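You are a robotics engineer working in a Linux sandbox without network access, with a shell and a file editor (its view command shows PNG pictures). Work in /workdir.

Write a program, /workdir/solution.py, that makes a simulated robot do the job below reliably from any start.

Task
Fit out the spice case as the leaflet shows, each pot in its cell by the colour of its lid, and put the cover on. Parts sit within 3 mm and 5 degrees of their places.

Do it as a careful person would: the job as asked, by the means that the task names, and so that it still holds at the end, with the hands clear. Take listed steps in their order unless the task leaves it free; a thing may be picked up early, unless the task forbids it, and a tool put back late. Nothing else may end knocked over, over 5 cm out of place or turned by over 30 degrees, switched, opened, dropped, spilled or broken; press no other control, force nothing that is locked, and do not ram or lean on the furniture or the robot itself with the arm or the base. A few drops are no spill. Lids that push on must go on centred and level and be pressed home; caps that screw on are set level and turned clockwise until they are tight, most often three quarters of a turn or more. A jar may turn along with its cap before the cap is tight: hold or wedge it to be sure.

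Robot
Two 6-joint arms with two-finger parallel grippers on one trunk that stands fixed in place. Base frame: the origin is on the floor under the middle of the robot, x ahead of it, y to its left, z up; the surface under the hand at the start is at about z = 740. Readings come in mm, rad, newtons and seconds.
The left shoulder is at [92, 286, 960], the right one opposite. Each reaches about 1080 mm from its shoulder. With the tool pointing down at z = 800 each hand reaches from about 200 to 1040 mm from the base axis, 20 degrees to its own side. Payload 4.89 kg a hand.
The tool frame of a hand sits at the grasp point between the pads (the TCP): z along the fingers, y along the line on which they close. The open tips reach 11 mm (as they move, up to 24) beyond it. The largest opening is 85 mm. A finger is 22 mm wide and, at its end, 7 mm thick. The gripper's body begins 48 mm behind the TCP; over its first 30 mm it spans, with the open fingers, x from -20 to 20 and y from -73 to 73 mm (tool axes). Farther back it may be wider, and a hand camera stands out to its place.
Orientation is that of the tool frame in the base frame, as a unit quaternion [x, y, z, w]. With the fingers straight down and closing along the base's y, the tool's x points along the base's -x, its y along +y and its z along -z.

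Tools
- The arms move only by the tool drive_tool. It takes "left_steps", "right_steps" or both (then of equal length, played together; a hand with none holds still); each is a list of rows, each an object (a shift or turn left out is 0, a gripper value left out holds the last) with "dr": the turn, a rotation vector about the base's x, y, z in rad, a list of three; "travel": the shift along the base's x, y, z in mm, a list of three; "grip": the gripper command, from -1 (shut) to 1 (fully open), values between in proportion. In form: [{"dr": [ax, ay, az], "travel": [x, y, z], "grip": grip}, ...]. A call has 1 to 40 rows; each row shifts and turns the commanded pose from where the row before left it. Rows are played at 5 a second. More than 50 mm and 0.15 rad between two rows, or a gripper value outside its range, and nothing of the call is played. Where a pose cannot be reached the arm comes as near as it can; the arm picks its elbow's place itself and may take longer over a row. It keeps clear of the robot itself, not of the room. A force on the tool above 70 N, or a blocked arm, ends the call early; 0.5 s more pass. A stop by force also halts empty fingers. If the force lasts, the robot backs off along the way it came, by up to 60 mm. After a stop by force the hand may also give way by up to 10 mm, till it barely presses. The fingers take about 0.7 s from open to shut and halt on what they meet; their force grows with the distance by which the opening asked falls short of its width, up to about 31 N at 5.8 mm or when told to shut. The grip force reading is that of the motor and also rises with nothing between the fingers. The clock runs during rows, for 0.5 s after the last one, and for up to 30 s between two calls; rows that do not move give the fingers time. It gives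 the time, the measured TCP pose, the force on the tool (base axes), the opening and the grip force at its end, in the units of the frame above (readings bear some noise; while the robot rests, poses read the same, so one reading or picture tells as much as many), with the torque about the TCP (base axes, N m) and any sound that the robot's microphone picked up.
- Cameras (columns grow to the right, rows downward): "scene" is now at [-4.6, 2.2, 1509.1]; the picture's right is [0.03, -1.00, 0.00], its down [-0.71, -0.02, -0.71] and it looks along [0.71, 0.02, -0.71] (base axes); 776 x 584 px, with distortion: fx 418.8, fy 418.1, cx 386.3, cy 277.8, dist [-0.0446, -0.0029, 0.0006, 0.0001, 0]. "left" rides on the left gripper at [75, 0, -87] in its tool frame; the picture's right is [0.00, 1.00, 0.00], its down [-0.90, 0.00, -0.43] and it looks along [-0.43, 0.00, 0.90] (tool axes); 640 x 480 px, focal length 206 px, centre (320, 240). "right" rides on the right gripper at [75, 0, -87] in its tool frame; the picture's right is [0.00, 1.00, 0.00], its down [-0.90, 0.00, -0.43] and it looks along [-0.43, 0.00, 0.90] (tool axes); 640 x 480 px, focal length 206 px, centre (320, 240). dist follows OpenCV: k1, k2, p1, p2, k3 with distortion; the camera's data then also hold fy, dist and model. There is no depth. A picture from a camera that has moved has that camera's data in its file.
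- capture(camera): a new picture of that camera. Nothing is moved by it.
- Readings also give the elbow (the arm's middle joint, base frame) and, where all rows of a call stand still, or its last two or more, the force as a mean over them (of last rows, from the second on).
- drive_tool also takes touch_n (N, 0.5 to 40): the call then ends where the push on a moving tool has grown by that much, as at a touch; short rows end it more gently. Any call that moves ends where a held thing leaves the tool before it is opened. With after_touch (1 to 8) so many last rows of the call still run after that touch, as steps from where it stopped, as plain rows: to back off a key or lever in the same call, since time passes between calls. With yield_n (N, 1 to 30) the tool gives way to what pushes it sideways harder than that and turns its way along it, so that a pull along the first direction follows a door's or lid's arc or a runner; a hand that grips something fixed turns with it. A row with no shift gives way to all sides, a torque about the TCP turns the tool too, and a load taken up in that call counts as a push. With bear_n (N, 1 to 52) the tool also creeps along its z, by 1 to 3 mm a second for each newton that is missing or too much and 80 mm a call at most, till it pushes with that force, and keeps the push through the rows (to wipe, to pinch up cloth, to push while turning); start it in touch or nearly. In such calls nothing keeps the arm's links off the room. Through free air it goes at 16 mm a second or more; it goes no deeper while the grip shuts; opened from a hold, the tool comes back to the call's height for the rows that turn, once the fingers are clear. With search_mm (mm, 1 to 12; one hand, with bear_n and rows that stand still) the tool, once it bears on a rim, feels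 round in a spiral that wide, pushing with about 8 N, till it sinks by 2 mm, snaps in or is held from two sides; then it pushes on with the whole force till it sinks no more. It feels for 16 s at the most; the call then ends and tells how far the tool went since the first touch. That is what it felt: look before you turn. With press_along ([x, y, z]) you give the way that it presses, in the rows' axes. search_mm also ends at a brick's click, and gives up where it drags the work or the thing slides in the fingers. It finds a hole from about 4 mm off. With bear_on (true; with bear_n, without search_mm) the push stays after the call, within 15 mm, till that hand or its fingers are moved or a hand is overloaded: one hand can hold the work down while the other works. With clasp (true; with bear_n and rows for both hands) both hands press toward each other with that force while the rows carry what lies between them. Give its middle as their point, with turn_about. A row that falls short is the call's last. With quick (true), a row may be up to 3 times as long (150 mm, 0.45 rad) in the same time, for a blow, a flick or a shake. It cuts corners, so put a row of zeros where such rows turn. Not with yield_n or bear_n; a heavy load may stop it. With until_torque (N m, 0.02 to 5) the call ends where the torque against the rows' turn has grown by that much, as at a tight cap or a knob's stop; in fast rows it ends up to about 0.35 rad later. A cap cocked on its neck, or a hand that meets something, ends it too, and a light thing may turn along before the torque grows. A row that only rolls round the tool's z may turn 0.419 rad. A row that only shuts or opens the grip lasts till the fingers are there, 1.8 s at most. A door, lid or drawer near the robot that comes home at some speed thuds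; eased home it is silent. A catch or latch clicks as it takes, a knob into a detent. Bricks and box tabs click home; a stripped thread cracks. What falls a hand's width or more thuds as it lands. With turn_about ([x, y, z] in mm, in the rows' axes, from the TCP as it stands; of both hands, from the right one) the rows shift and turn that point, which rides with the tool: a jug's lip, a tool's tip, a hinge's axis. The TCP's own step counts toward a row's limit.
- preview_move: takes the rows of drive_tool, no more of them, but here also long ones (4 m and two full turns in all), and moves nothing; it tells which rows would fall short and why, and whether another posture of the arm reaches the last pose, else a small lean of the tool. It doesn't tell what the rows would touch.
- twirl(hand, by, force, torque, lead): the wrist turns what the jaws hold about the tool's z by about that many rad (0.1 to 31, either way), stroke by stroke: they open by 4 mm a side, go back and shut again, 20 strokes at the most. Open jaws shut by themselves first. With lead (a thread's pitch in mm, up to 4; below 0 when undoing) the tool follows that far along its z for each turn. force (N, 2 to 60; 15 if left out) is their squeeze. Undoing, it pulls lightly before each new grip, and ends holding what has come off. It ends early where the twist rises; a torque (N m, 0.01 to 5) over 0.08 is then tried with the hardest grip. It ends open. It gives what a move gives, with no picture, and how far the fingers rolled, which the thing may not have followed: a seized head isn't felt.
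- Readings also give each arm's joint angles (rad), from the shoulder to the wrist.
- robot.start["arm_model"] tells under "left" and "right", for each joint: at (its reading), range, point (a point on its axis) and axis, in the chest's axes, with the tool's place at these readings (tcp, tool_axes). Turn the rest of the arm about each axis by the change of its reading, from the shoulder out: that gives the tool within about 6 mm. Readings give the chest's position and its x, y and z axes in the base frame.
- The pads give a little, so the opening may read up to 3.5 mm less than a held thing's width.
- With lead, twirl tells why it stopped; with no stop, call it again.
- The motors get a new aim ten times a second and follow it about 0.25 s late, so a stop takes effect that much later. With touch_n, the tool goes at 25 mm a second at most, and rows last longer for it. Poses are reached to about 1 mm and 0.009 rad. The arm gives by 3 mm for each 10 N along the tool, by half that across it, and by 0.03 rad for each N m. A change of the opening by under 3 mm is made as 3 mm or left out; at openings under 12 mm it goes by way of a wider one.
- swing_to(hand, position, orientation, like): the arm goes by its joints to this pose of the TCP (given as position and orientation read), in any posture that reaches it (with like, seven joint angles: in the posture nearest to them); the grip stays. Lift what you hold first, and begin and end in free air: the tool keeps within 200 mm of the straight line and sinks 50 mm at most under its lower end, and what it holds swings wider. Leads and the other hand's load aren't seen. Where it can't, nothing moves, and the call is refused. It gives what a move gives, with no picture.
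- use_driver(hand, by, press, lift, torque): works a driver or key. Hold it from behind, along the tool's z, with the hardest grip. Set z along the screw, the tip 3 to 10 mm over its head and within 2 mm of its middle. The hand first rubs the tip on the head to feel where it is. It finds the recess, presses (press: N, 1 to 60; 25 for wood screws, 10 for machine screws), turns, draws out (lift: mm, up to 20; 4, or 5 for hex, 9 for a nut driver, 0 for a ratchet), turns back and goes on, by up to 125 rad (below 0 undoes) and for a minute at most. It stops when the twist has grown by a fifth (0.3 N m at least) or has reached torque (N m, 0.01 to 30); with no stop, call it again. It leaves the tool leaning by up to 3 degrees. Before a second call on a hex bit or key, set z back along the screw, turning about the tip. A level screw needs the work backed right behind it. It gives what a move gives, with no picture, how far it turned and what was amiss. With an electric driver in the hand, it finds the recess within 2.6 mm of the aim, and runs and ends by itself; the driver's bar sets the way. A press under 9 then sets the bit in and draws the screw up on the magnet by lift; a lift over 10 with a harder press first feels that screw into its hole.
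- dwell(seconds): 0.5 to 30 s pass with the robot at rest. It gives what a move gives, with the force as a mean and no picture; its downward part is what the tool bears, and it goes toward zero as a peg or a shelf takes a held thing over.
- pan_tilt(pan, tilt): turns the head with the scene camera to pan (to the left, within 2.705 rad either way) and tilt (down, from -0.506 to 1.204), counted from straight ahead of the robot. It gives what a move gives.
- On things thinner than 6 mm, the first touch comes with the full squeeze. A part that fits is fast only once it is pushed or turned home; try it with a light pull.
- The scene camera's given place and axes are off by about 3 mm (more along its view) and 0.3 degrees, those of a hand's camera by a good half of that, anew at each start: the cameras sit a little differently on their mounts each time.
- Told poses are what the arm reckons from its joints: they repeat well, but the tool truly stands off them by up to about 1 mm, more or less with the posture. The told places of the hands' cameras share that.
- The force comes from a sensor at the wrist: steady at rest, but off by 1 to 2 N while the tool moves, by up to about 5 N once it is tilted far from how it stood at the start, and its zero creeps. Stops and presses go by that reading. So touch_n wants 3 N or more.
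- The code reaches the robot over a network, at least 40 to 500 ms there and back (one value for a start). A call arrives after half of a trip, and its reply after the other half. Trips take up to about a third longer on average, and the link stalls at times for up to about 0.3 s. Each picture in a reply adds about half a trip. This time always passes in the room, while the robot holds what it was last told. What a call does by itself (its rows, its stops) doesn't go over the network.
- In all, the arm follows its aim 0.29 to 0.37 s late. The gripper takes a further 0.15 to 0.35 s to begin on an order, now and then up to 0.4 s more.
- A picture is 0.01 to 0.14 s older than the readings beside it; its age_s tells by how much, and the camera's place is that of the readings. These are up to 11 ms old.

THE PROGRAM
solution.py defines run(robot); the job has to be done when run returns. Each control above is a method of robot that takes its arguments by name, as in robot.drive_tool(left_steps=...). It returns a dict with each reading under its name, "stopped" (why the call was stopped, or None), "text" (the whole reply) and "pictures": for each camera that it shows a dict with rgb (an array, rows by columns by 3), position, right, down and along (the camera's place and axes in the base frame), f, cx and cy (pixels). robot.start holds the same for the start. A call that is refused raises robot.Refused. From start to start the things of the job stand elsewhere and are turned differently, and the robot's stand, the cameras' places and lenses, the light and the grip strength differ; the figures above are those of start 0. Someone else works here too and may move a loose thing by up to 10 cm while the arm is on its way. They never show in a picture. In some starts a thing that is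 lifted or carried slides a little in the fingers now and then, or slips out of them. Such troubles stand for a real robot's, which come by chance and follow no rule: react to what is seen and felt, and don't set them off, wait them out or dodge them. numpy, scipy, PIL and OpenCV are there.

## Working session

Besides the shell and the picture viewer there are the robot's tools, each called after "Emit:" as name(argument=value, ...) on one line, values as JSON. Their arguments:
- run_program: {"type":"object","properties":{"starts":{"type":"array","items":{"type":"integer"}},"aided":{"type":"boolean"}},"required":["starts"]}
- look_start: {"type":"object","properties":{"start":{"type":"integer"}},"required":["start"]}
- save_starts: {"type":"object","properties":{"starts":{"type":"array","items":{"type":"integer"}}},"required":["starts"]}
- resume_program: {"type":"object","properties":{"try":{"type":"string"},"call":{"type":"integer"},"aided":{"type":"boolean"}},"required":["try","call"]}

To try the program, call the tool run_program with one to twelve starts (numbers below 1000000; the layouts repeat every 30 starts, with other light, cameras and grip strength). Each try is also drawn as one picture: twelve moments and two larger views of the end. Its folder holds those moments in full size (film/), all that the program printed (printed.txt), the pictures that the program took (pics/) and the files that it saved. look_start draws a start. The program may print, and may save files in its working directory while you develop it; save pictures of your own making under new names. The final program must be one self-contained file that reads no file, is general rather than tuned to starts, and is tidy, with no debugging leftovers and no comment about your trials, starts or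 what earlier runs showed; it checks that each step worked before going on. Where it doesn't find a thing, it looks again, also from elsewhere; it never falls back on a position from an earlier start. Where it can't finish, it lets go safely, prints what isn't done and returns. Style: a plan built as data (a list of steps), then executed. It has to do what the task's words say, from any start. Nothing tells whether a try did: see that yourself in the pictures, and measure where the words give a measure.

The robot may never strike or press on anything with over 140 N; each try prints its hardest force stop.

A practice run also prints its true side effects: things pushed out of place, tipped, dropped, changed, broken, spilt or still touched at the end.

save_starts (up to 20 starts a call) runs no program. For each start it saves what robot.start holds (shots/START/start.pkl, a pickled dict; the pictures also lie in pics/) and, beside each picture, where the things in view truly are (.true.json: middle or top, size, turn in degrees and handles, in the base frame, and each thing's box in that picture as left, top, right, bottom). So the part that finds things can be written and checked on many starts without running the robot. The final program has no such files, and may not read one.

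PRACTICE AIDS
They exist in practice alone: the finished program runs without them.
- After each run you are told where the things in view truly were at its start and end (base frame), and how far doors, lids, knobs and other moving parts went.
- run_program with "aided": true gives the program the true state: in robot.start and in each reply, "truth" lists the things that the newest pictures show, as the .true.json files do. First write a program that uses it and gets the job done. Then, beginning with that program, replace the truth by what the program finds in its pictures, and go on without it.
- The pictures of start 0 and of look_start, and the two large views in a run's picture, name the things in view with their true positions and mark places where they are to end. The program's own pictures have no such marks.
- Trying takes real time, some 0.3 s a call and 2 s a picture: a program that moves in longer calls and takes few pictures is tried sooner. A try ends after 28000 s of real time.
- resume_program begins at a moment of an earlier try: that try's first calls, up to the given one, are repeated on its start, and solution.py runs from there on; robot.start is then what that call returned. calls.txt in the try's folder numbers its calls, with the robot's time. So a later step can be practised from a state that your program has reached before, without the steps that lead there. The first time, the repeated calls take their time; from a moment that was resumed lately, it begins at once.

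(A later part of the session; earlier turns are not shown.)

Emit:
run_program(starts=[65,66,67,68,69,70,71,72,73,74,75,76], aided=true)

```text
start 65: the program ran to its end; ended at 1434 s after 692 calls; force stops 0; side effects: none; picture: runs/038_start65/film.png
truly, at the start (base frame, mm): spice case middle [848.0, -110.0, 766.0], turned 22.0 degrees; long divider middle [926.0, 188.0, 776.0], turned -89.0 degrees; long divider middle [958.0, 188.0, 776.0], turned -89.0 degrees; long divider middle [990.0, 189.0, 776.0], turned -89.0 degrees; short divider middle [692.0, -424.0, 776.0], turned -88.0 degrees; short divider middle [724.0, -423.0, 776.0], turned -88.0 degrees; short divider middle [756.0, -422.0, 776.0], turned -88.0 degrees; paprika pot middle [836.0, 157.0, 773.0], turned -100.0 degrees; saffron pot middle [829.0, 329.0, 773.0], turned 129.0 degrees; turmeric pot middle [618.0, 142.0, 773.0], turned -153.0 degrees; cardamom pot middle [622.0, 332.0, 773.0], turned 91.0 degrees; fennel pot middle [619.0, 242.0, 773.0], turned -68.0 degrees; juniper pot middle [694.0, 74.0, 773.0], turned -94.0 degrees; sumac pot middle [710.0, 252.0, 773.0], turned -91.0 degrees; mace pot middle [748.0, 397.0, 773.0], turned -77.0 degrees; clove pot middle [625.0, 58.0, 773.0], turned -20.0 degrees
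truly, at the end (base frame, mm): spice case middle [848.0, -110.0, 766.0], turned 22.0 degrees; long divider middle [830.0, -66.0, 766.0], turned 22.0 degrees; long divider middle [850.0, -116.0, 766.0], turned -158.0 degrees; long divider middle [870.0, -165.0, 766.0], turned 21.0 degrees; short divider middle [791.0, -112.0, 766.0], turned 112.0 degrees; short divider middle [891.0, -74.0, 766.0], turned 112.0 degrees; paprika pot middle [748.0, -72.0, 781.0], turned -108.0 degrees; saffron pot middle [797.0, -52.0, 781.0], turned 106.0 degrees; turmeric pot middle [846.0, -33.0, 781.0], turned 154.0 degrees; cardamom pot middle [894.0, -13.0, 781.0], turned 67.0 degrees; fennel pot middle [766.0, -120.0, 781.0], turned -136.0 degrees; juniper pot middle [815.0, -101.0, 781.0], turned -148.0 degrees; sumac pot middle [865.0, -82.0, 781.0], turned -159.0 degrees; mace pot middle [914.0, -62.0, 781.0], turned -176.0 degrees; clove pot middle [786.0, -170.0, 781.0], turned 94.0 degrees; nigella pot middle [835.0, -150.0, 781.0], turned -177.0 degrees

start 66: the program ran to its end; ended at 1187 s after 558 calls; force stops 0; side effects: none; picture: runs/038_start66/film.png
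truly, at the start (base frame, mm): spice case middle [823.0, -11.0, 766.0], turned -89.0 degrees; long divider middle [866.0, 258.0, 776.0], turned -91.0 degrees; long divider middle [898.0, 257.0, 776.0], turned -91.0 degrees; long divider middle [930.0, 256.0, 776.0], turned -91.0 degrees; short divider middle [672.0, -332.0, 776.0], turned -94.0 degrees; short divider middle [704.0, -334.0, 776.0], turned -94.0 degrees; short divider middle [736.0, -337.0, 776.0], turned -94.0 degrees; paprika pot middle [796.0, 278.0, 773.0], turned -135.0 degrees; saffron pot middle [792.0, 522.0, 773.0], turned 131.0 degrees; turmeric pot middle [636.0, 284.0, 773.0], turned -10.0 degrees; cardamom pot middle [615.0, 495.0, 773.0], turned -104.0 degrees; fennel pot middle [640.0, 355.0, 773.0], turned -146.0 degrees; juniper pot middle [714.0, 185.0, 773.0], turned -77.0 degrees; sumac pot middle [712.0, 361.0, 773.0], turned 13.0 degrees; mace pot middle [694.0, 473.0, 773.0], turned 148.0 degrees; clove pot middle [642.0, 151.0, 773.0], turned -170.0 degrees
truly, at the end (base frame, mm): spice case middle [823.0, -11.0, 766.0], turned -89.0 degrees; long divider middle [870.0, -10.0, 766.0], turned 91.0 degrees; long divider middle [817.0, -11.0, 766.0], turned -89.0 degrees; long divider middle [764.0, -12.0, 766.0], turned -89.0 degrees; short divider middle [840.0, 43.0, 766.0], turned 1.0 degrees; short divider middle [841.0, -11.0, 766.0], turned 2.0 degrees; short divider middle [842.0, -63.0, 766.0], turned 1.0 degrees; paprika pot middle [895.0, 70.0, 781.0], turned -179.0 degrees; saffron pot middle [896.0, 18.0, 781.0], turned 73.0 degrees; turmeric pot middle [898.0, -36.0, 781.0], turned -9.0 degrees; cardamom pot middle [899.0, -88.0, 781.0], turned -117.0 degrees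; fennel pot middle [841.0, 68.0, 781.0], turned 170.0 degrees; juniper pot middle [843.0, 16.0, 781.0], turned -106.0 degrees; sumac pot middle [845.0, -37.0, 781.0], turned -30.0 degrees; mace pot middle [846.0, -90.0, 781.0], turned 89.0 degrees; clove pot middle [789.0, 68.0, 781.0], turned -153.0 degrees

start 67: the program ran to its end; ended at 911 s after 500 calls; force stops 0; side effects: none; picture: runs/038_start67/film.png
truly, at the start (base frame, mm): spice case middle [775.0, -60.0, 766.0], turned -159.0 degrees; long divider middle [805.0, 223.0, 776.0], turned -89.0 degrees; long divider middle [837.0, 224.0, 776.0], turned -89.0 degrees; long divider middle [869.0, 225.0, 776.0], turned -89.0 degrees; short divider middle [612.0, -412.0, 776.0], turned -80.0 degrees; short divider middle [644.0, -407.0, 776.0], turned -80.0 degrees; short divider middle [676.0, -401.0, 776.0], turned -80.0 degrees; paprika pot middle [730.0, 218.0, 773.0], turned -91.0 degrees; saffron pot middle [852.0, 398.0, 773.0], turned 145.0 degrees; turmeric pot middle [575.0, 227.0, 773.0], turned 99.0 degrees; cardamom pot middle [607.0, 380.0, 773.0], turned -65.0 degrees; fennel pot middle [584.0, 308.0, 773.0], turned 87.0 degrees; juniper pot middle [675.0, 123.0, 773.0], turned -83.0 degrees; sumac pot middle [664.0, 308.0, 773.0], turned -87.0 degrees; mace pot middle [763.0, 401.0, 773.0], turned -8.0 degrees; clove pot middle [598.0, 138.0, 773.0], turned -64.0 degrees
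truly, at the end (base frame, mm): spice case middle [775.0, -60.0, 766.0], turned -159.0 degrees; long divider middle [792.0, -104.0, 766.0], turned 21.0 degrees; long divider middle [773.0, -55.0, 766.0], turned 21.0 degrees; long divider middle [754.0, -6.0, 766.0], turned 21.0 degrees; short divider middle [832.0, -58.0, 766.0], turned -69.0 degrees; short divider middle [782.0, -78.0, 766.0], turned -69.0 degrees; short divider middle [732.0, -97.0, 766.0], turned -69.0 degrees; paprika pot middle [877.0, -100.0, 781.0], turned -160.0 degrees; saffron pot middle [826.0, -120.0, 781.0], turned 106.0 degrees; turmeric pot middle [778.0, -138.0, 781.0], turned 25.0 degrees; cardamom pot middle [728.0, -158.0, 781.0], turned -104.0 degrees; fennel pot middle [858.0, -52.0, 781.0], turned 18.0 degrees; juniper pot middle [808.0, -70.0, 781.0], turned -137.0 degrees; sumac pot middle [759.0, -90.0, 781.0], turned -107.0 degrees; mace pot middle [709.0, -107.0, 781.0], turned -48.0 degrees; clove pot middle [838.0, -2.0, 781.0], turned -73.0 degrees

start 68: the program ran to its end; ended at 1133 s after 531 calls; force stops 0; side effects: none; picture: runs/038_start68/film.png
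truly, at the start (base frame, mm): spice case middle [823.0, -191.0, 766.0], turned 87.0 degrees; long divider middle [905.0, 121.0, 776.0], turned -69.0 degrees; long divider middle [935.0, 132.0, 776.0], turned -69.0 degrees; long divider middle [965.0, 144.0, 776.0], turned -69.0 degrees; short divider middle [641.0, -396.0, 776.0], turned -108.0 degrees; short divider middle [671.0, -406.0, 776.0], turned -108.0 degrees; short divider middle [702.0, -416.0, 776.0], turned -108.0 degrees; paprika pot middle [800.0, 169.0, 773.0], turned -139.0 degrees; saffron pot middle [824.0, 366.0, 773.0], turned -167.0 degrees; turmeric pot middle [616.0, 129.0, 773.0], turned -107.0 degrees; cardamom pot middle [625.0, 295.0, 773.0], turned 94.0 degrees; fennel pot middle [629.0, 196.0, 773.0], turned -92.0 degrees; juniper pot middle [788.0, 16.0, 773.0], turned 156.0 degrees; sumac pot middle [804.0, 298.0, 773.0], turned 168.0 degrees; mace pot middle [749.0, 410.0, 773.0], turned -86.0 degrees; clove pot middle [693.0, 91.0, 773.0], turned -176.0 degrees
truly, at the end (base frame, mm): spice case middle [823.0, -191.0, 766.0], turned 87.0 degrees; long divider middle [776.0, -188.0, 766.0], turned -93.0 degrees; long divider middle [829.0, -191.0, 766.0], turned 87.0 degrees; long divider middle [882.0, -194.0, 766.0], turned 87.0 degrees; short divider middle [802.0, -243.0, 766.0], turned 177.0 degrees; short divider middle [804.0, -190.0, 766.0], turned 177.0 degrees; short divider middle [807.0, -137.0, 766.0], turned 177.0 degrees; paprika pot middle [746.0, -266.0, 781.0], turned -146.0 degrees; saffron pot middle [748.0, -213.0, 781.0], turned 129.0 degrees; turmeric pot middle [752.0, -159.0, 781.0], turned -93.0 degrees; cardamom pot middle [753.0, -107.0, 781.0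], turned 46.0 degrees; fennel pot middle [799.0, -270.0, 781.0], turned -95.0 degrees; juniper pot middle [801.0, -216.0, 781.0], turned -177.0 degrees; sumac pot middle [803.0, -163.0, 781.0], turned 75.0 degrees; mace pot middle [806.0, -110.0, 781.0], turned -148.0 degrees; clove pot middle [852.0, -271.0, 781.0], turned -165.0 degrees

start 69: the program ran to its end; ended at 849 s after 466 calls; force stops 0; side effects: none; picture: runs/038_start69/film.png
truly, at the start (base frame, mm): spice case middle [730.0, -77.0, 766.0], turned -84.0 degrees; long divider middle [776.0, 184.0, 776.0], turned -100.0 degrees; long divider middle [807.0, 178.0, 776.0], turned -100.0 degrees; long divider middle [839.0, 173.0, 776.0], turned -100.0 degrees; short divider middle [541.0, -417.0, 776.0], turned -93.0 degrees; short divider middle [573.0, -418.0, 776.0], turned -93.0 degrees; short divider middle [605.0, -420.0, 776.0], turned -93.0 degrees; paprika pot middle [680.0, 174.0, 773.0], turned -99.0 degrees; saffron pot middle [860.0, 335.0, 773.0], turned -146.0 degrees; turmeric pot middle [552.0, 167.0, 773.0], turned -79.0 degrees; cardamom pot middle [543.0, 298.0, 773.0], turned -93.0 degrees; fennel pot middle [516.0, 234.0, 773.0], turned -92.0 degrees; juniper pot middle [626.0, 93.0, 773.0], turned -106.0 degrees; sumac pot middle [602.0, 237.0, 773.0], turned -95.0 degrees; mace pot middle [693.0, 303.0, 773.0], turned -34.0 degrees; clove pot middle [530.0, 58.0, 773.0], turned -97.0 degrees
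truly, at the end (base frame, mm): spice case middle [730.0, -77.0, 766.0], turned -84.0 degrees; long divider middle [778.0, -72.0, 766.0], turned 96.0 degrees; long divider middle [725.0, -78.0, 766.0], turned 96.0 degrees; long divider middle [672.0, -84.0, 766.0], turned 96.0 degrees; short divider middle [743.0, -22.0, 766.0], turned 7.0 degrees; short divider middle [749.0, -75.0, 766.0], turned 7.0 degrees; short divider middle [755.0, -128.0, 766.0], turned 6.0 degrees; paprika pot middle [796.0, 11.0, 781.0], turned -93.0 degrees; saffron pot middle [801.0, -44.0, 781.0], turned 176.0 degrees; turmeric pot middle [807.0, -95.0, 781.0], turned -73.0 degrees; cardamom pot middle [814.0, -148.0, 781.0], turned -87.0 degrees; fennel pot middle [743.0, 4.0, 781.0], turned -131.0 degrees; juniper pot middle [749.0, -49.0, 781.0], turned -100.0 degrees; sumac pot middle [755.0, -101.0, 781.0], turned -134.0 degrees; mace pot middle [760.0, -155.0, 781.0], turned -118.0 degrees; clove pot middle [690.0, -3.0, 781.0], turned -105.0 degrees

start 70: the program ran to its end; ended at 1028 s after 541 calls; force stops 0; side effects: none; picture: runs/038_start70/film.png
truly, at the start (base frame, mm): spice case middle [723.0, -142.0, 766.0], turned -70.0 degrees; long divider middle [791.0, 205.0, 776.0], turned -116.0 degrees; long divider middle [820.0, 191.0, 776.0], turned -116.0 degrees; long divider middle [848.0, 176.0, 776.0], turned -116.0 degrees; short divider middle [526.0, -391.0, 776.0], turned -106.0 degrees; short divider middle [557.0, -400.0, 776.0], turned -106.0 degrees; short divider middle [588.0, -409.0, 776.0], turned -106.0 degrees; paprika pot middle [702.0, 155.0, 773.0], turned -94.0 degrees; saffron pot middle [837.0, 358.0,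 773.0], turned 124.0 degrees; turmeric pot middle [548.0, 167.0, 773.0], turned -80.0 degrees; cardamom pot middle [517.0, 363.0, 773.0], turned -3.0 degrees; fennel pot middle [553.0, 244.0, 773.0], turned 71.0 degrees; juniper pot middle [607.0, 85.0, 773.0], turned -108.0 degrees; sumac pot middle [626.0, 290.0, 773.0], turned -12.0 degrees; mace pot middle [703.0, 355.0, 773.0], turned 118.0 degrees; clove pot middle [519.0, 77.0, 773.0], turned 15.0 degrees
truly, at the end (base frame, mm): spice case middle [723.0, -142.0, 766.0], turned -70.0 degrees; long divider middle [767.0, -125.0, 766.0], turned 110.0 degrees; long divider middle [718.0, -144.0, 766.0], turned 110.0 degrees; long divider middle [668.0, -162.0, 766.0], turned 110.0 degrees; short divider middle [722.0, -85.0, 766.0], turned 20.0 degrees; short divider middle [741.0, -135.0, 766.0], turned 20.0 degrees; short divider middle [759.0, -185.0, 766.0], turned 20.0 degrees; paprika pot middle [764.0, -41.0, 781.0], turned -104.0 degrees; saffron pot middle [783.0, -91.0, 781.0], turned 99.0 degrees; turmeric pot middle [802.0, -141.0, 781.0], turned -149.0 degrees; cardamom pot middle [820.0, -190.0, 781.0], turned -72.0 degrees; fennel pot middle [715.0, -60.0, 781.0], turned 43.0 degrees; juniper pot middle [733.0, -110.0, 781.0], turned -118.0 degrees; sumac pot middle [751.0, -160.0, 781.0], turned -36.0 degrees; mace pot middle [770.0, -209.0, 781.0], turned 34.0 degrees; clove pot middle [665.0, -78.0, 781.0], turned 20.0 degrees

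start 71: the program ran to its end; ended at 873 s after 454 calls; force stops 0; side effects: none; picture: runs/038_start71/film.png
truly, at the start (base frame, mm): spice case middle [781.0, 2.0, 766.0], turned 95.0 degrees; long divider middle [798.0, 272.0, 776.0], turned -70.0 degrees; long divider middle [828.0, 283.0, 776.0], turned -70.0 degrees; long divider middle [858.0, 294.0, 776.0], turned -70.0 degrees; short divider middle [521.0, -293.0, 776.0], turned -99.0 degrees; short divider middle [552.0, -298.0, 776.0], turned -99.0 degrees; short divider middle [584.0, -303.0, 776.0], turned -99.0 degrees; paprika pot middle [687.0, 262.0, 773.0], turned -101.0 degrees; saffron pot middle [681.0, 418.0, 773.0], turned -98.0 degrees; turmeric pot middle [521.0, 254.0, 773.0], turned -81.0 degrees; cardamom pot middle [529.0, 440.0, 773.0], turned -125.0 degrees; fennel pot middle [541.0, 326.0, 773.0], turned 73.0 degrees; juniper pot middle [597.0, 108.0, 773.0], turned 142.0 degrees; sumac pot middle [612.0, 344.0, 773.0], turned -68.0 degrees; mace pot middle [609.0, 447.0, 773.0], turned -75.0 degrees; clove pot middle [525.0, 139.0, 773.0], turned -85.0 degrees
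truly, at the end (base frame, mm): spice case middle [781.0, 2.0, 766.0], turned 95.0 degrees; long divider middle [734.0, -3.0, 766.0], turned -84.0 degrees; long divider middle [786.0, 3.0, 766.0], turned -84.0 degrees; long divider middle [839.0, 8.0, 766.0], turned -84.0 degrees; short divider middle [768.0, -52.0, 766.0], turned -174.0 degrees; short divider middle [762.0, 0.0, 766.0], turned -174.0 degrees; short divider middle [757.0, 53.0, 766.0], turned -174.0 degrees; paprika pot middle [715.0, -84.0, 781.0], turned -95.0 degrees; saffron pot middle [710.0, -32.0, 781.0], turned -152.0 degrees; turmeric pot middle [704.0, 21.0, 781.0], turned -119.0 degrees; cardamom pot middle [699.0, 74.0, 781.0], turned -180.0 degrees; fennel pot middle [768.0, -79.0, 781.0], turned 34.0 degrees; juniper pot middle [763.0, -26.0, 781.0], turned 117.0 degrees; sumac pot middle [758.0, 26.0, 781.0], turned -107.0 degrees; mace pot middle [753.0, 79.0, 781.0], turned -130.0 degrees; clove pot middle [821.0, -73.0, 781.0], turned -79.0 degrees

start 72: the program ran to its end; ended at 1137 s after 588 calls; force stops 0; side effects: none; picture: runs/038_start72/film.png
truly, at the start (base frame, mm): spice case middle [669.0, -181.0, 766.0], turned 0.0 degrees; long divider middle [679.0, 170.0, 776.0], turned -91.0 degrees; long divider middle [711.0, 170.0, 776.0], turned -91.0 degrees; long divider middle [743.0, 170.0, 776.0], turned -91.0 degrees; short divider middle [414.0, -484.0, 776.0], turned -89.0 degrees; short divider middle [446.0, -483.0, 776.0], turned -89.0 degrees; short divider middle [478.0, -483.0, 776.0], turned -89.0 degrees; paprika pot middle [605.0, 107.0, 773.0], turned -69.0 degrees; saffron pot middle [616.0, 335.0, 773.0], turned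 -73.0 degrees; turmeric pot middle [435.0, 92.0, 773.0], turned 37.0 degrees; cardamom pot middle [416.0, 252.0, 773.0], turned -48.0 degrees; fennel pot middle [423.0, 174.0, 773.0], turned -105.0 degrees; juniper pot middle [507.0, 38.0, 773.0], turned -85.0 degrees; sumac pot middle [506.0, 219.0, 773.0], turned -37.0 degrees; mace pot middle [527.0, 316.0, 773.0], turned -167.0 degrees; clove pot middle [437.0, 2.0, 773.0], turned -8.0 degrees
truly, at the end (base frame, mm): spice case middle [669.0, -181.0, 766.0], turned 0.0 degrees; long divider middle [669.0, -134.0, 766.0], turned -180.0 degrees; long divider middle [669.0, -187.0, 766.0], turned -180.0 degrees; long divider middle [670.0, -240.0, 766.0], turned -180.0 degrees; short divider middle [616.0, -163.0, 766.0], turned 90.0 degrees; short divider middle [669.0, -162.0, 766.0], turned 90.0 degrees; short divider middle [722.0, -162.0, 766.0], turned 90.0 degrees; paprika pot middle [589.0, -108.0, 781.0], turned -99.0 degrees; saffron pot middle [642.0, -108.0, 781.0], turned -118.0 degrees; turmeric pot middle [695.0, -108.0, 781.0], turned 43.0 degrees; cardamom pot middle [748.0, -107.0, 781.0], turned -91.0 degrees; fennel pot middle [589.0, -161.0, 781.0], turned -135.0 degrees; juniper pot middle [642.0, -160.0, 781.0], turned -103.0 degrees; sumac pot middle [696.0, -160.0, 781.0], turned 40.0 degrees; mace pot middle [748.0, -160.0, 781.0], turned -163.0 degrees; clove pot middle [590.0, -214.0, 781.0], turned -22.0 degrees

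start 73: the program ran to its end; ended at 1169 s after 524 calls; force stops 0; side effects: none; picture: runs/038_start73/film.png
truly, at the start (base frame, mm): spice case middle [651.0, -161.0, 766.0], turned -94.0 degrees; long divider middle [741.0, 142.0, 776.0], turned -82.0 degrees; long divider middle [773.0, 147.0, 776.0], turned -82.0 degrees; long divider middle [805.0, 151.0, 776.0], turned -82.0 degrees; short divider middle [472.0, -492.0, 776.0], turned -86.0 degrees; short divider middle [504.0, -489.0, 776.0], turned -86.0 degrees; short divider middle [536.0, -487.0, 776.0], turned -86.0 degrees; paprika pot middle [660.0, 116.0, 773.0], turned -96.0 degrees; saffron pot middle [758.0, 315.0, 773.0], turned -168.0 degrees; turmeric pot middle [494.0, 95.0, 773.0], turned -73.0 degrees; cardamom pot middle [472.0, 322.0, 773.0], turned -130.0 degrees; fennel pot middle [474.0, 191.0, 773.0], turned -95.0 degrees; juniper pot middle [559.0, 21.0, 773.0], turned -96.0 degrees; sumac pot middle [560.0, 187.0, 773.0], turned -73.0 degrees; mace pot middle [621.0, 279.0, 773.0], turned 170.0 degrees; clove pot middle [485.0, 17.0, 773.0], turned 106.0 degrees
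truly, at the end (base frame, mm): spice case middle [651.0, -161.0, 766.0], turned -94.0 degrees; long divider middle [698.0, -165.0, 766.0], turned -94.0 degrees; long divider middle [646.0, -161.0, 766.0], turned -95.0 degrees; long divider middle [593.0, -157.0, 766.0], turned -94.0 degrees; short divider middle [674.0, -110.0, 766.0], turned -4.0 degrees; short divider middle [670.0, -163.0, 766.0], turned -5.0 degrees; short divider middle [666.0, -215.0, 766.0], turned -4.0 degrees; paprika pot middle [731.0, -88.0, 781.0], turned -100.0 degrees; saffron pot middle [727.0, -141.0, 781.0], turned 142.0 degrees; turmeric pot middle [724.0, -193.0, 781.0], turned -78.0 degrees; cardamom pot middle [719.0, -245.0, 781.0], turned -134.0 degrees; fennel pot middle [679.0, -84.0, 781.0], turned -130.0 degrees; juniper pot middle [674.0, -137.0, 781.0], turned -115.0 degrees; sumac pot middle [670.0, -190.0, 781.0], turned -107.0 degrees; mace pot middle [666.0, -242.0, 781.0], turned 120.0 degrees; clove pot middle [625.0, -80.0, 781.0], turned 86.0 degrees

start 74: the program ran to its end; ended at 1006 s after 528 calls; force stops 0; side effects: none; picture: runs/038_start74/film.png
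truly, at the start (base frame, mm): spice case middle [805.0, -73.0, 766.0], turned -89.0 degrees; long divider middle [909.0, 271.0, 776.0], turned -85.0 degrees; long divider middle [941.0, 274.0, 776.0], turned -85.0 degrees; long divider middle [973.0, 277.0, 776.0], turned -85.0 degrees; short divider middle [712.0, -328.0, 776.0], turned -108.0 degrees; short divider middle [743.0, -338.0, 776.0], turned -108.0 degrees; short divider middle [773.0, -348.0, 776.0], turned -108.0 degrees; paprika pot middle [835.0, 213.0, 773.0], turned -57.0 degrees; saffron pot middle [748.0, 393.0, 773.0], turned 21.0 degrees; turmeric pot middle [627.0, 218.0, 773.0], turned -86.0 degrees; cardamom pot middle [577.0, 308.0, 773.0], turned -124.0 degrees; fennel pot middle [665.0, 331.0, 773.0], turned -80.0 degrees; juniper pot middle [704.0, 137.0, 773.0], turned 176.0 degrees; sumac pot middle [730.0, 292.0, 773.0], turned -86.0 degrees; mace pot middle [683.0, 498.0, 773.0], turned 27.0 degrees; clove pot middle [621.0, 113.0, 773.0], turned -154.0 degrees
truly, at the end (base frame, mm): spice case middle [805.0, -73.0, 766.0], turned -89.0 degrees; long divider middle [852.0, -72.0, 766.0], turned 91.0 degrees; long divider middle [799.0, -73.0, 766.0], turned -89.0 degrees; long divider middle [746.0, -75.0, 766.0], turned -89.0 degrees; short divider middle [823.0, -20.0, 766.0], turned 1.0 degrees; short divider middle [824.0, -73.0, 766.0], turned 1.0 degrees; short divider middle [824.0, -126.0, 766.0], turned 1.0 degrees; paprika pot middle [878.0, 6.0, 781.0], turned -101.0 degrees; saffron pot middle [878.0, -46.0, 781.0], turned -38.0 degrees; turmeric pot middle [879.0, -99.0, 781.0], turned -86.0 degrees; cardamom pot middle [881.0, -152.0, 781.0], turned -123.0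 degrees; fennel pot middle [825.0, 6.0, 781.0], turned -124.0 degrees; juniper pot middle [826.0, -47.0, 781.0], turned -169.0 degrees; sumac pot middle [826.0, -100.0, 781.0], turned -130.0 degrees; mace pot middle [827.0, -153.0, 781.0], turned 12.0 degrees; clove pot middle [772.0, 6.0, 781.0], turned 177.0 degrees

start 75: the program ran to its end; ended at 1021 s after 468 calls; force stops 0; side effects: none; picture: runs/038_start75/film.png
truly, at the start (base frame, mm): spice case middle [716.0, -38.0, 766.0], turned -84.0 degrees; long divider middle [736.0, 298.0, 776.0], turned -104.0 degrees; long divider middle [767.0, 290.0, 776.0], turned -104.0 degrees; long divider middle [798.0, 283.0, 776.0], turned -104.0 degrees; short divider middle [498.0, -304.0, 776.0], turned -97.0 degrees; short divider middle [530.0, -308.0, 776.0], turned -97.0 degrees; short divider middle [561.0, -313.0, 776.0], turned -97.0 degrees; paprika pot middle [660.0, 295.0, 773.0], turned -86.0 degrees; saffron pot middle [879.0, 434.0, 773.0], turned -136.0 degrees; turmeric pot middle [485.0, 215.0, 773.0], turned -154.0 degrees; cardamom pot middle [469.0, 396.0, 773.0], turned -93.0 degrees; fennel pot middle [476.0, 330.0, 773.0], turned -89.0 degrees; juniper pot middle [574.0, 203.0, 773.0], turned 175.0 degrees; sumac pot middle [562.0, 363.0, 773.0], turned 152.0 degrees; mace pot middle [685.0, 456.0, 773.0], turned 48.0 degrees; clove pot middle [500.0, 120.0, 773.0], turned -36.0 degrees
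truly, at the end (base frame, mm): spice case middle [716.0, -38.0, 766.0], turned -84.0 degrees; long divider middle [763.0, -33.0, 766.0], turned 96.0 degrees; long divider middle [711.0, -39.0, 766.0], turned 96.0 degrees; long divider middle [658.0, -44.0, 766.0], turned 96.0 degrees; short divider middle [729.0, 17.0, 766.0], turned 6.0 degrees; short divider middle [735.0, -36.0, 766.0], turned 6.0 degrees; short divider middle [741.0, -89.0, 766.0], turned 6.0 degrees; paprika pot middle [781.0, 50.0, 781.0], turned -170.0 degrees; saffron pot middle [787.0, -3.0, 781.0], turned 170.0 degrees; turmeric pot middle [793.0, -57.0, 781.0], turned -178.0 degrees; cardamom pot middle [798.0, -109.0, 781.0], turned 168.0 degrees; fennel pot middle [728.0, 43.0, 781.0], turned -127.0 degrees; juniper pot middle [734.0, -9.0, 781.0], turned 151.0 degrees; sumac pot middle [739.0, -61.0, 781.0], turned 98.0 degrees; mace pot middle [746.0, -115.0, 781.0], turned -6.0 degrees; clove pot middle [676.0, 37.0, 781.0], turned -60.0 degrees

start 76: the program ran to its end; ended at 1103 s after 471 calls; force stops 0; side effects: none; picture: runs/038_start76/film.png
truly, at the start (base frame, mm): spice case middle [830.0, 24.0, 766.0], turned 84.0 degrees; long divider middle [867.0, 296.0, 776.0], turned -96.0 degrees; long divider middle [898.0, 293.0, 776.0], turned -96.0 degrees; long divider middle [930.0, 290.0, 776.0], turned -96.0 degrees; short divider middle [636.0, -226.0, 776.0], turned -68.0 degrees; short divider middle [666.0, -214.0, 776.0], turned -68.0 degrees; short divider middle [696.0, -203.0, 776.0], turned -68.0 degrees; paprika pot middle [776.0, 320.0, 773.0], turned -86.0 degrees; saffron pot middle [815.0, 475.0, 773.0], turned 8.0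 degrees; turmeric pot middle [639.0, 300.0, 773.0], turned -102.0 degrees; cardamom pot middle [764.0, 539.0, 773.0], turned -94.0 degrees; fennel pot middle [629.0, 414.0, 773.0], turned -97.0 degrees; juniper pot middle [720.0, 212.0, 773.0], turned -99.0 degrees; sumac pot middle [699.0, 448.0, 773.0], turned 157.0 degrees; mace pot middle [665.0, 572.0, 773.0], turned -162.0 degrees; clove pot middle [637.0, 211.0, 773.0], turned -119.0 degrees
truly, at the end (base frame, mm): spice case middle [830.0, 24.0, 766.0], turned 84.0 degrees; long divider middle [783.0, 28.0, 766.0], turned 84.0 degrees; long divider middle [836.0, 23.0, 766.0], turned 84.0 degrees; short divider middle [806.0, -27.0, 766.0], turned 174.0 degrees; short divider middle [811.0, 26.0, 766.0], turned 174.0 degrees; short divider middle [817.0, 78.0, 766.0], turned 174.0 degrees; paprika pot middle [749.0, -48.0, 781.0], turned -137.0 degrees; saffron pot middle [755.0, 4.0, 781.0], turned -59.0 degrees; turmeric pot middle [760.0, 57.0, 781.0], turned -149.0 degrees; cardamom pot middle [766.0, 110.0, 781.0], turned -160.0 degrees; fennel pot middle [801.0, -54.0, 781.0], turned -163.0 degrees; juniper pot middle [807.0, -2.0, 781.0], turned -150.0 degrees; sumac pot middle [813.0, 51.0, 781.0], turned 91.0 degrees; mace pot middle [819.0, 104.0, 781.0], turned 116.0 degrees; clove pot middle [854.0, -59.0, 781.0], turned -125.0 degrees; nigella pot middle [860.0, -7.0, 781.0], turned -125.0 degrees
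```

```bash
cd /workdir && python3 sum.py 38 | grep -v '^   \.\.$' | grep -v STRAYS | cut -c1-220 | head -190
```

```text
== 038_start65
c112 long divider  L(tilt -15,8) relay gap0.5 R gap13.9 c160 held[2.5 0.0 0.5|-0.0 -6.8] gap0.1 seat[-0.4 0.2 0.1|-0.2 -0.0 s1.00]
c429 brown pot  R
  c435 TEXT ['heard: thud', 'stopped in row 10 (right hand): the held thing left the tool; the commanded pose is now the measured one']  
  c Trouble with the brown pot: the brown pot slipped out of the fingers.  
  c438 TRUTH clove pot [734.  59. 761.] 34.0 tilt 90  
c451 brown pot 
  c Trouble with the brown pot: the brown pot lies where the fingers cannot get at it.  
  c485 FALLEN brown pot (733.40 60.40 740.00 | -55.77 0.0 0.0) None  
c485 brown pot  R relay gap0.2
  c502 TRUTH clove pot [636.  76. 761.] 180.0 tilt 90  
   .. L relay gap0.4
  c521 TRUTH clove pot [633. 174. 761.] 180.0 tilt 90  
   .. L(tilt -30,0)
  c531 TEXT ['stopped in row 8 (left hand): the held thing left the tool; the commanded pose is now the measured one']  
  c Trouble with the brown pot: the brown pot slipped out of the fingers.  
  c534 TRUTH clove pot [621. 195. 761.] -179.0 tilt 90  
  c553 FALLEN brown pot (621.43 194.03 740.00 | 90.79 0.0 0.0) None  
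c553 brown pot  L(tilt 45,0) relay gap-0.3 R c575 held[0.1 0.1 -3.8|-0.0 0.1] gap0.4 seat[0.4 0.3 1.0|-0.0 0.1 s0.53]
c649 tube  R gap2.6 seat[0.1 -0.3 1.5|0.8 0.0 s0.91]
c674 cover  R gap0.1 seat[-0.8 0.1 -0.3|-0.0 -0.2 s0.87]
  c The case is fitted out and covered.  
  c692 END real 1654 cpu 118 seated 20 [c692 p178 t1434] EN
== 038_start66
c136 short divider  R(tilt -5,0) catch2+ catch2+ catch2+ catch3+ gap-0.2 seat[0.0 -0.1 0.4|0.5 -0.0 s1.00]
c538 cover  R(tilt -10,0) gap0.3 seat[0.9 -0.3 -0.4|-0.0 0.0 s0.85]
  c The case is fitted out and covered.  
  c558 END real 1390 cpu 49 seated 20 [c558 p136 t1187] EN
== 038_start67
c37 long divider  L(tilt -5,0)
  c49 TRUTH long divider [ 791. -103.  850.] 21.0 tilt 0  
   .. c49 held[-0.1 0.1 -4.0|-0.2 -0.4] gap-0.2 seat[-0.2 -0.1 1.0|0.2 0.0 s0.99]
c374 black pot  L gap0.4 seatBAD[-0.5 -0.8 -0.0|0.1 0.0 s0.35] gap0.5 seatBAD[0.1 0.5 0.5|0.1 -0.0 s0.36]
  c The black pot was felt to go home, but no picture bears that out.  
c480 cover  R c488 held[-3.5 -0.0 0.9|-0.6 -0.1] gap-0.0 seat[-0.4 -0.6 -0.4|0.0 0.1 s0.85]
  c The case is fitted out and covered.  
  c500 END real 1125 cpu 53 seated 19 [c500 p128 t911] END
== 038_start68
c113 long divider  L(tilt -15,0) relay
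  c126 TRUTH long divider [ 622. -204.  849.] -75.0 tilt 0  
   .. c126 held[-0.2 -0.0 -4.9|-0.2 -0.0] gap0.5 R gap0.2 seat[-0.1 0.0 0.4|0.2 -0.0 s1.00]
c276 yellow pot  R
  c285 TRUTH turmeric pot [ 750. -160.  862.] -93.0 tilt 0  
   .. c285 held[0.0 -0.2 -6.5|-0.0 0.2] c288 held[-2.4 0.1 6.4|-0.0 -0.2] gap39.0 c298 held[-1.1 -0.1 2.9|0.0 -0.1] gap3.0 c303 held[7.2 0.2 -2.2|0.0 -6.7] seat[0.8 0.3 2.0|0.3 0.0 s0.79]
c398 brown pot  R
  c407 TRUTH clove pot [ 850. -270.  863.] -164.0 tilt 0  
   .. c407 held[0.1 -0.1 -5.2|-0.0 -0.1] gap0.4 seat[0.1 -0.3 1.8|-0.0 -0.1 s0.50]
c417 black pot  L relay gap-0.3 R c440 held[-0.4 -0.1 0.8|-0.0 -6.4] c443 held[0.3 0.2 -5.1|0.0 6.1] gap0.9 seat[0.9 -0.4 -0.2|0.0 0.0 s0.60]
c512 cover  R gap0.1 seat[-1.5 0.2 -0.1|-0.0 0.0 s0.90]
  c The case is fitted out and covered.  
  c531 END real 1312 cpu 53 seated 20 [c531 p129 t1133] EN
== 038_start69
c412 tube  L gap9.0 c437 held[0.6 0.7 1.1|0.8 -3.0] gap0.3 seat[0.5 -0.8 1.9|0.8 0.0 s0.67]
c447 cover  R gap0.0 seat[-2.4 -0.1 -0.5|0.2 -0.0 s0.88]
  c The case is fitted out and covered.  
  c466 END real 1076 cpu 49 seated 20 [c466 p122 t849] END
== 038_start70
c309 teal pot  L
  c Trouble with the teal pot: the fingers did not get hold of it.  
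  c321 TRUTH fennel pot [532. 332. 773.] 71.0 tilt 0  
c496 tube  L c509 held[0.2 -0.3 1.7|0.3 -2.8] gap0.5 seat[-0.2 0.1 1.4|1.1 -0.0 s0.87]
c521 cover  R c530 held[-3.1 -0.5 0.4|-0.1 -0.2] gap0.0 seat[-0.3 0.6 0.1|-0.0 0.0 s0.92]
  c The case is fitted out and covered.  
  c541 END real 1261 cpu 64 seated 20 [c541 p145 t1028] EN
== 038_start71
c435 cover  R gap-0.3 seat[-1.8 0.6 -0.5|-0.3 0.2 s0.83]
  c The case is fitted out and covered.  
  c454 END real 1081 cpu 49 seated 20 [c454 p119 t873] END
== 038_start72
c99 long divider  R catch3+ c132 held[0.7 0.1 0.1|0.0 -2.6] catch3- gap0.2 seat[0.4 0.2 0.1|-0.0 -0.0 s1.00]
c217 short divider  R
  c229 TRUTH short divider [ 722. -162.  840.] 90.0 tilt 1  
   .. c229 held[-0.6 0.0 -13.2|-0.2 1.0] gap0.1 seat[-0.2 -0.3 0.1|0.3 0.0 s1.00]
c280 yellow pot  L
  c Trouble with the yellow pot: the fingers did not get hold of it.  
  c291 TRUTH turmeric pot [480. 171. 773.] 41.0 tilt 0  
c391 purple pot  L
  c397 TEXT ['stopped in row 9 (left hand): the held thing left the tool; the commanded pose is now the measured one']  
  c Trouble with the purple pot: the purple pot slipped out of the fingers.  
  c400 TRUTH sumac pot [452. 219. 761.] -93.0 tilt 90  
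  c425 FALLEN purple pot (452.83 218.29 740.00 | 177.02 0.0 0.0) None  
c456 pink pot  R
  c465 TRUTH mace pot [ 748. -159.  864.] -162.0 tilt 0  
   .. c465 held[0.0 0.0 -4.2|0.0 0.1] gap0.7 seat[-1.3 0.4 2.4|-0.1 -0.0 s0.75]
c569 cover  R gap0.2 seat[-1.3 0.4 -0.1|-0.0 -0.1 s0.91]
  c The case is fitted out and covered.  
  c588 END real 1363 cpu 81 seated 20 [c588 p159 t1137] EN
== 038_start73
c98 long divider  L catch1+ c123 held[-0.0 0.0 -3.6|0.0 0.4] gap0.1 seat[0.0 0.4 -0.1|-0.0 -0.0 s1.00]
c418 white pot  L
  c Trouble with the white pot: the white pot is not where it was.  
c465 tube  L gap5.3 c492 held[0.5 0.1 0.5|0.2 -2.5] gap0.4 seat[0.8 0.5 1.2|0.7 -0.0 s0.93]
c504 cover  R gap0.5 seat[-1.8 0.2 -0.3|0.0 -0.1 s0.81]
  c The case is fitted out and covered.  
  c524 END real 1369 cpu 68 seated 20 [c524 p141 t1169] EN
== 038_start74
c98 long divider  L(tilt 0,4) catch3- catch3+ c147 held[0.5 -0.0 -0.2|-0.0 -2.4] gap-0.3 seat[-0.2 0.2 -0.0|0.2 -0.0 s0.99]
c506 cover  R gap0.5 seat[-0.5 -0.9 -0.2|0.0 -0.0 s0.79]
  c The case is fitted out and covered.  
  c528 END real 1238 cpu 52 seated 20 [c528 p133 t1006] EN
== 038_start75
c131 short divider  L catch2+ c156 held[1.4 -0.0 1.1|-0.0 -3.9] gap-0.2 seat[-0.4 0.3 0.1|-0.1 -0.0 s1.00]
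c203 short divider  L c217 held[-2.6 0.3 -5.5|0.0 4.8] gap-0.4 seat[0.1 -0.2 -0.2|0.1 0.0 s1.00]
c449 cover  R c458 held[-3.3 -0.1 3.5|0.3 -0.1] gap0.5 seat[0.0 -0.5 -0.3|0.1 0.1 s0.95]
  c The case is fitted out and covered.  
  c468 END real 1197 cpu 47 seated 20 [c468 p121 t1021] EN
== 038_start76
c135 short divider  R c153 held[2.9 0.0 0.0|-0.1 -0.0] catch3- c170 held[-2.7 0.0 0.0|-0.1 -0.0] gap-0.1 seat[0.1 0.2 -0.3|-0.2 -0.0 s0.94]
c453 cover  R c461 held[-3.6 -0.3 0.4|0.2 -0.1] gap0.0 seat[-0.6 -0.9 -0.8|0.0 -0.1 s0.79]
  c The case is fitted out and covered.  
  c471 END real 1325 cpu 78 seated 20 [c471 p124 t1103] EN
```

```bash
cd /workdir && cat > ends.py <<'E'
"""mosaic of the last hand picture of each try of a run"""
import sys,glob,cv2,numpy as np
ims=[]
for n in sys.argv[1:]:
  for d in sorted(glob.glob('runs/%03d_start*'%int(n)),key=lambda s:int(s.split('start')[1])):
    fs=[f for f in glob.glob(d+'/pics/*.png') if 'scene' not in f]
    f=max(fs,key=lambda s:int(s.split('/')[-1].split('_')[0]))
    im=cv2.resize(cv2.imread(f)[50:390,130:510],None,fx=1.25,fy=1.25,interpolation=cv2.INTER_CUBIC)
    cv2.putText(im,d[5:],(4,18),0,0.6,(0,255,255),2); ims.append(im)
while len(ims)%4: ims.append(ims[0]*0)
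cv2.imwrite('/tmp/m.png',np.vstack([np.hstack(ims[i:i+4]) for i in range(0,len(ims),4)]))
E
rm -f /tmp/m.png; python3 ends.py 38
```

```text
(no output)
```

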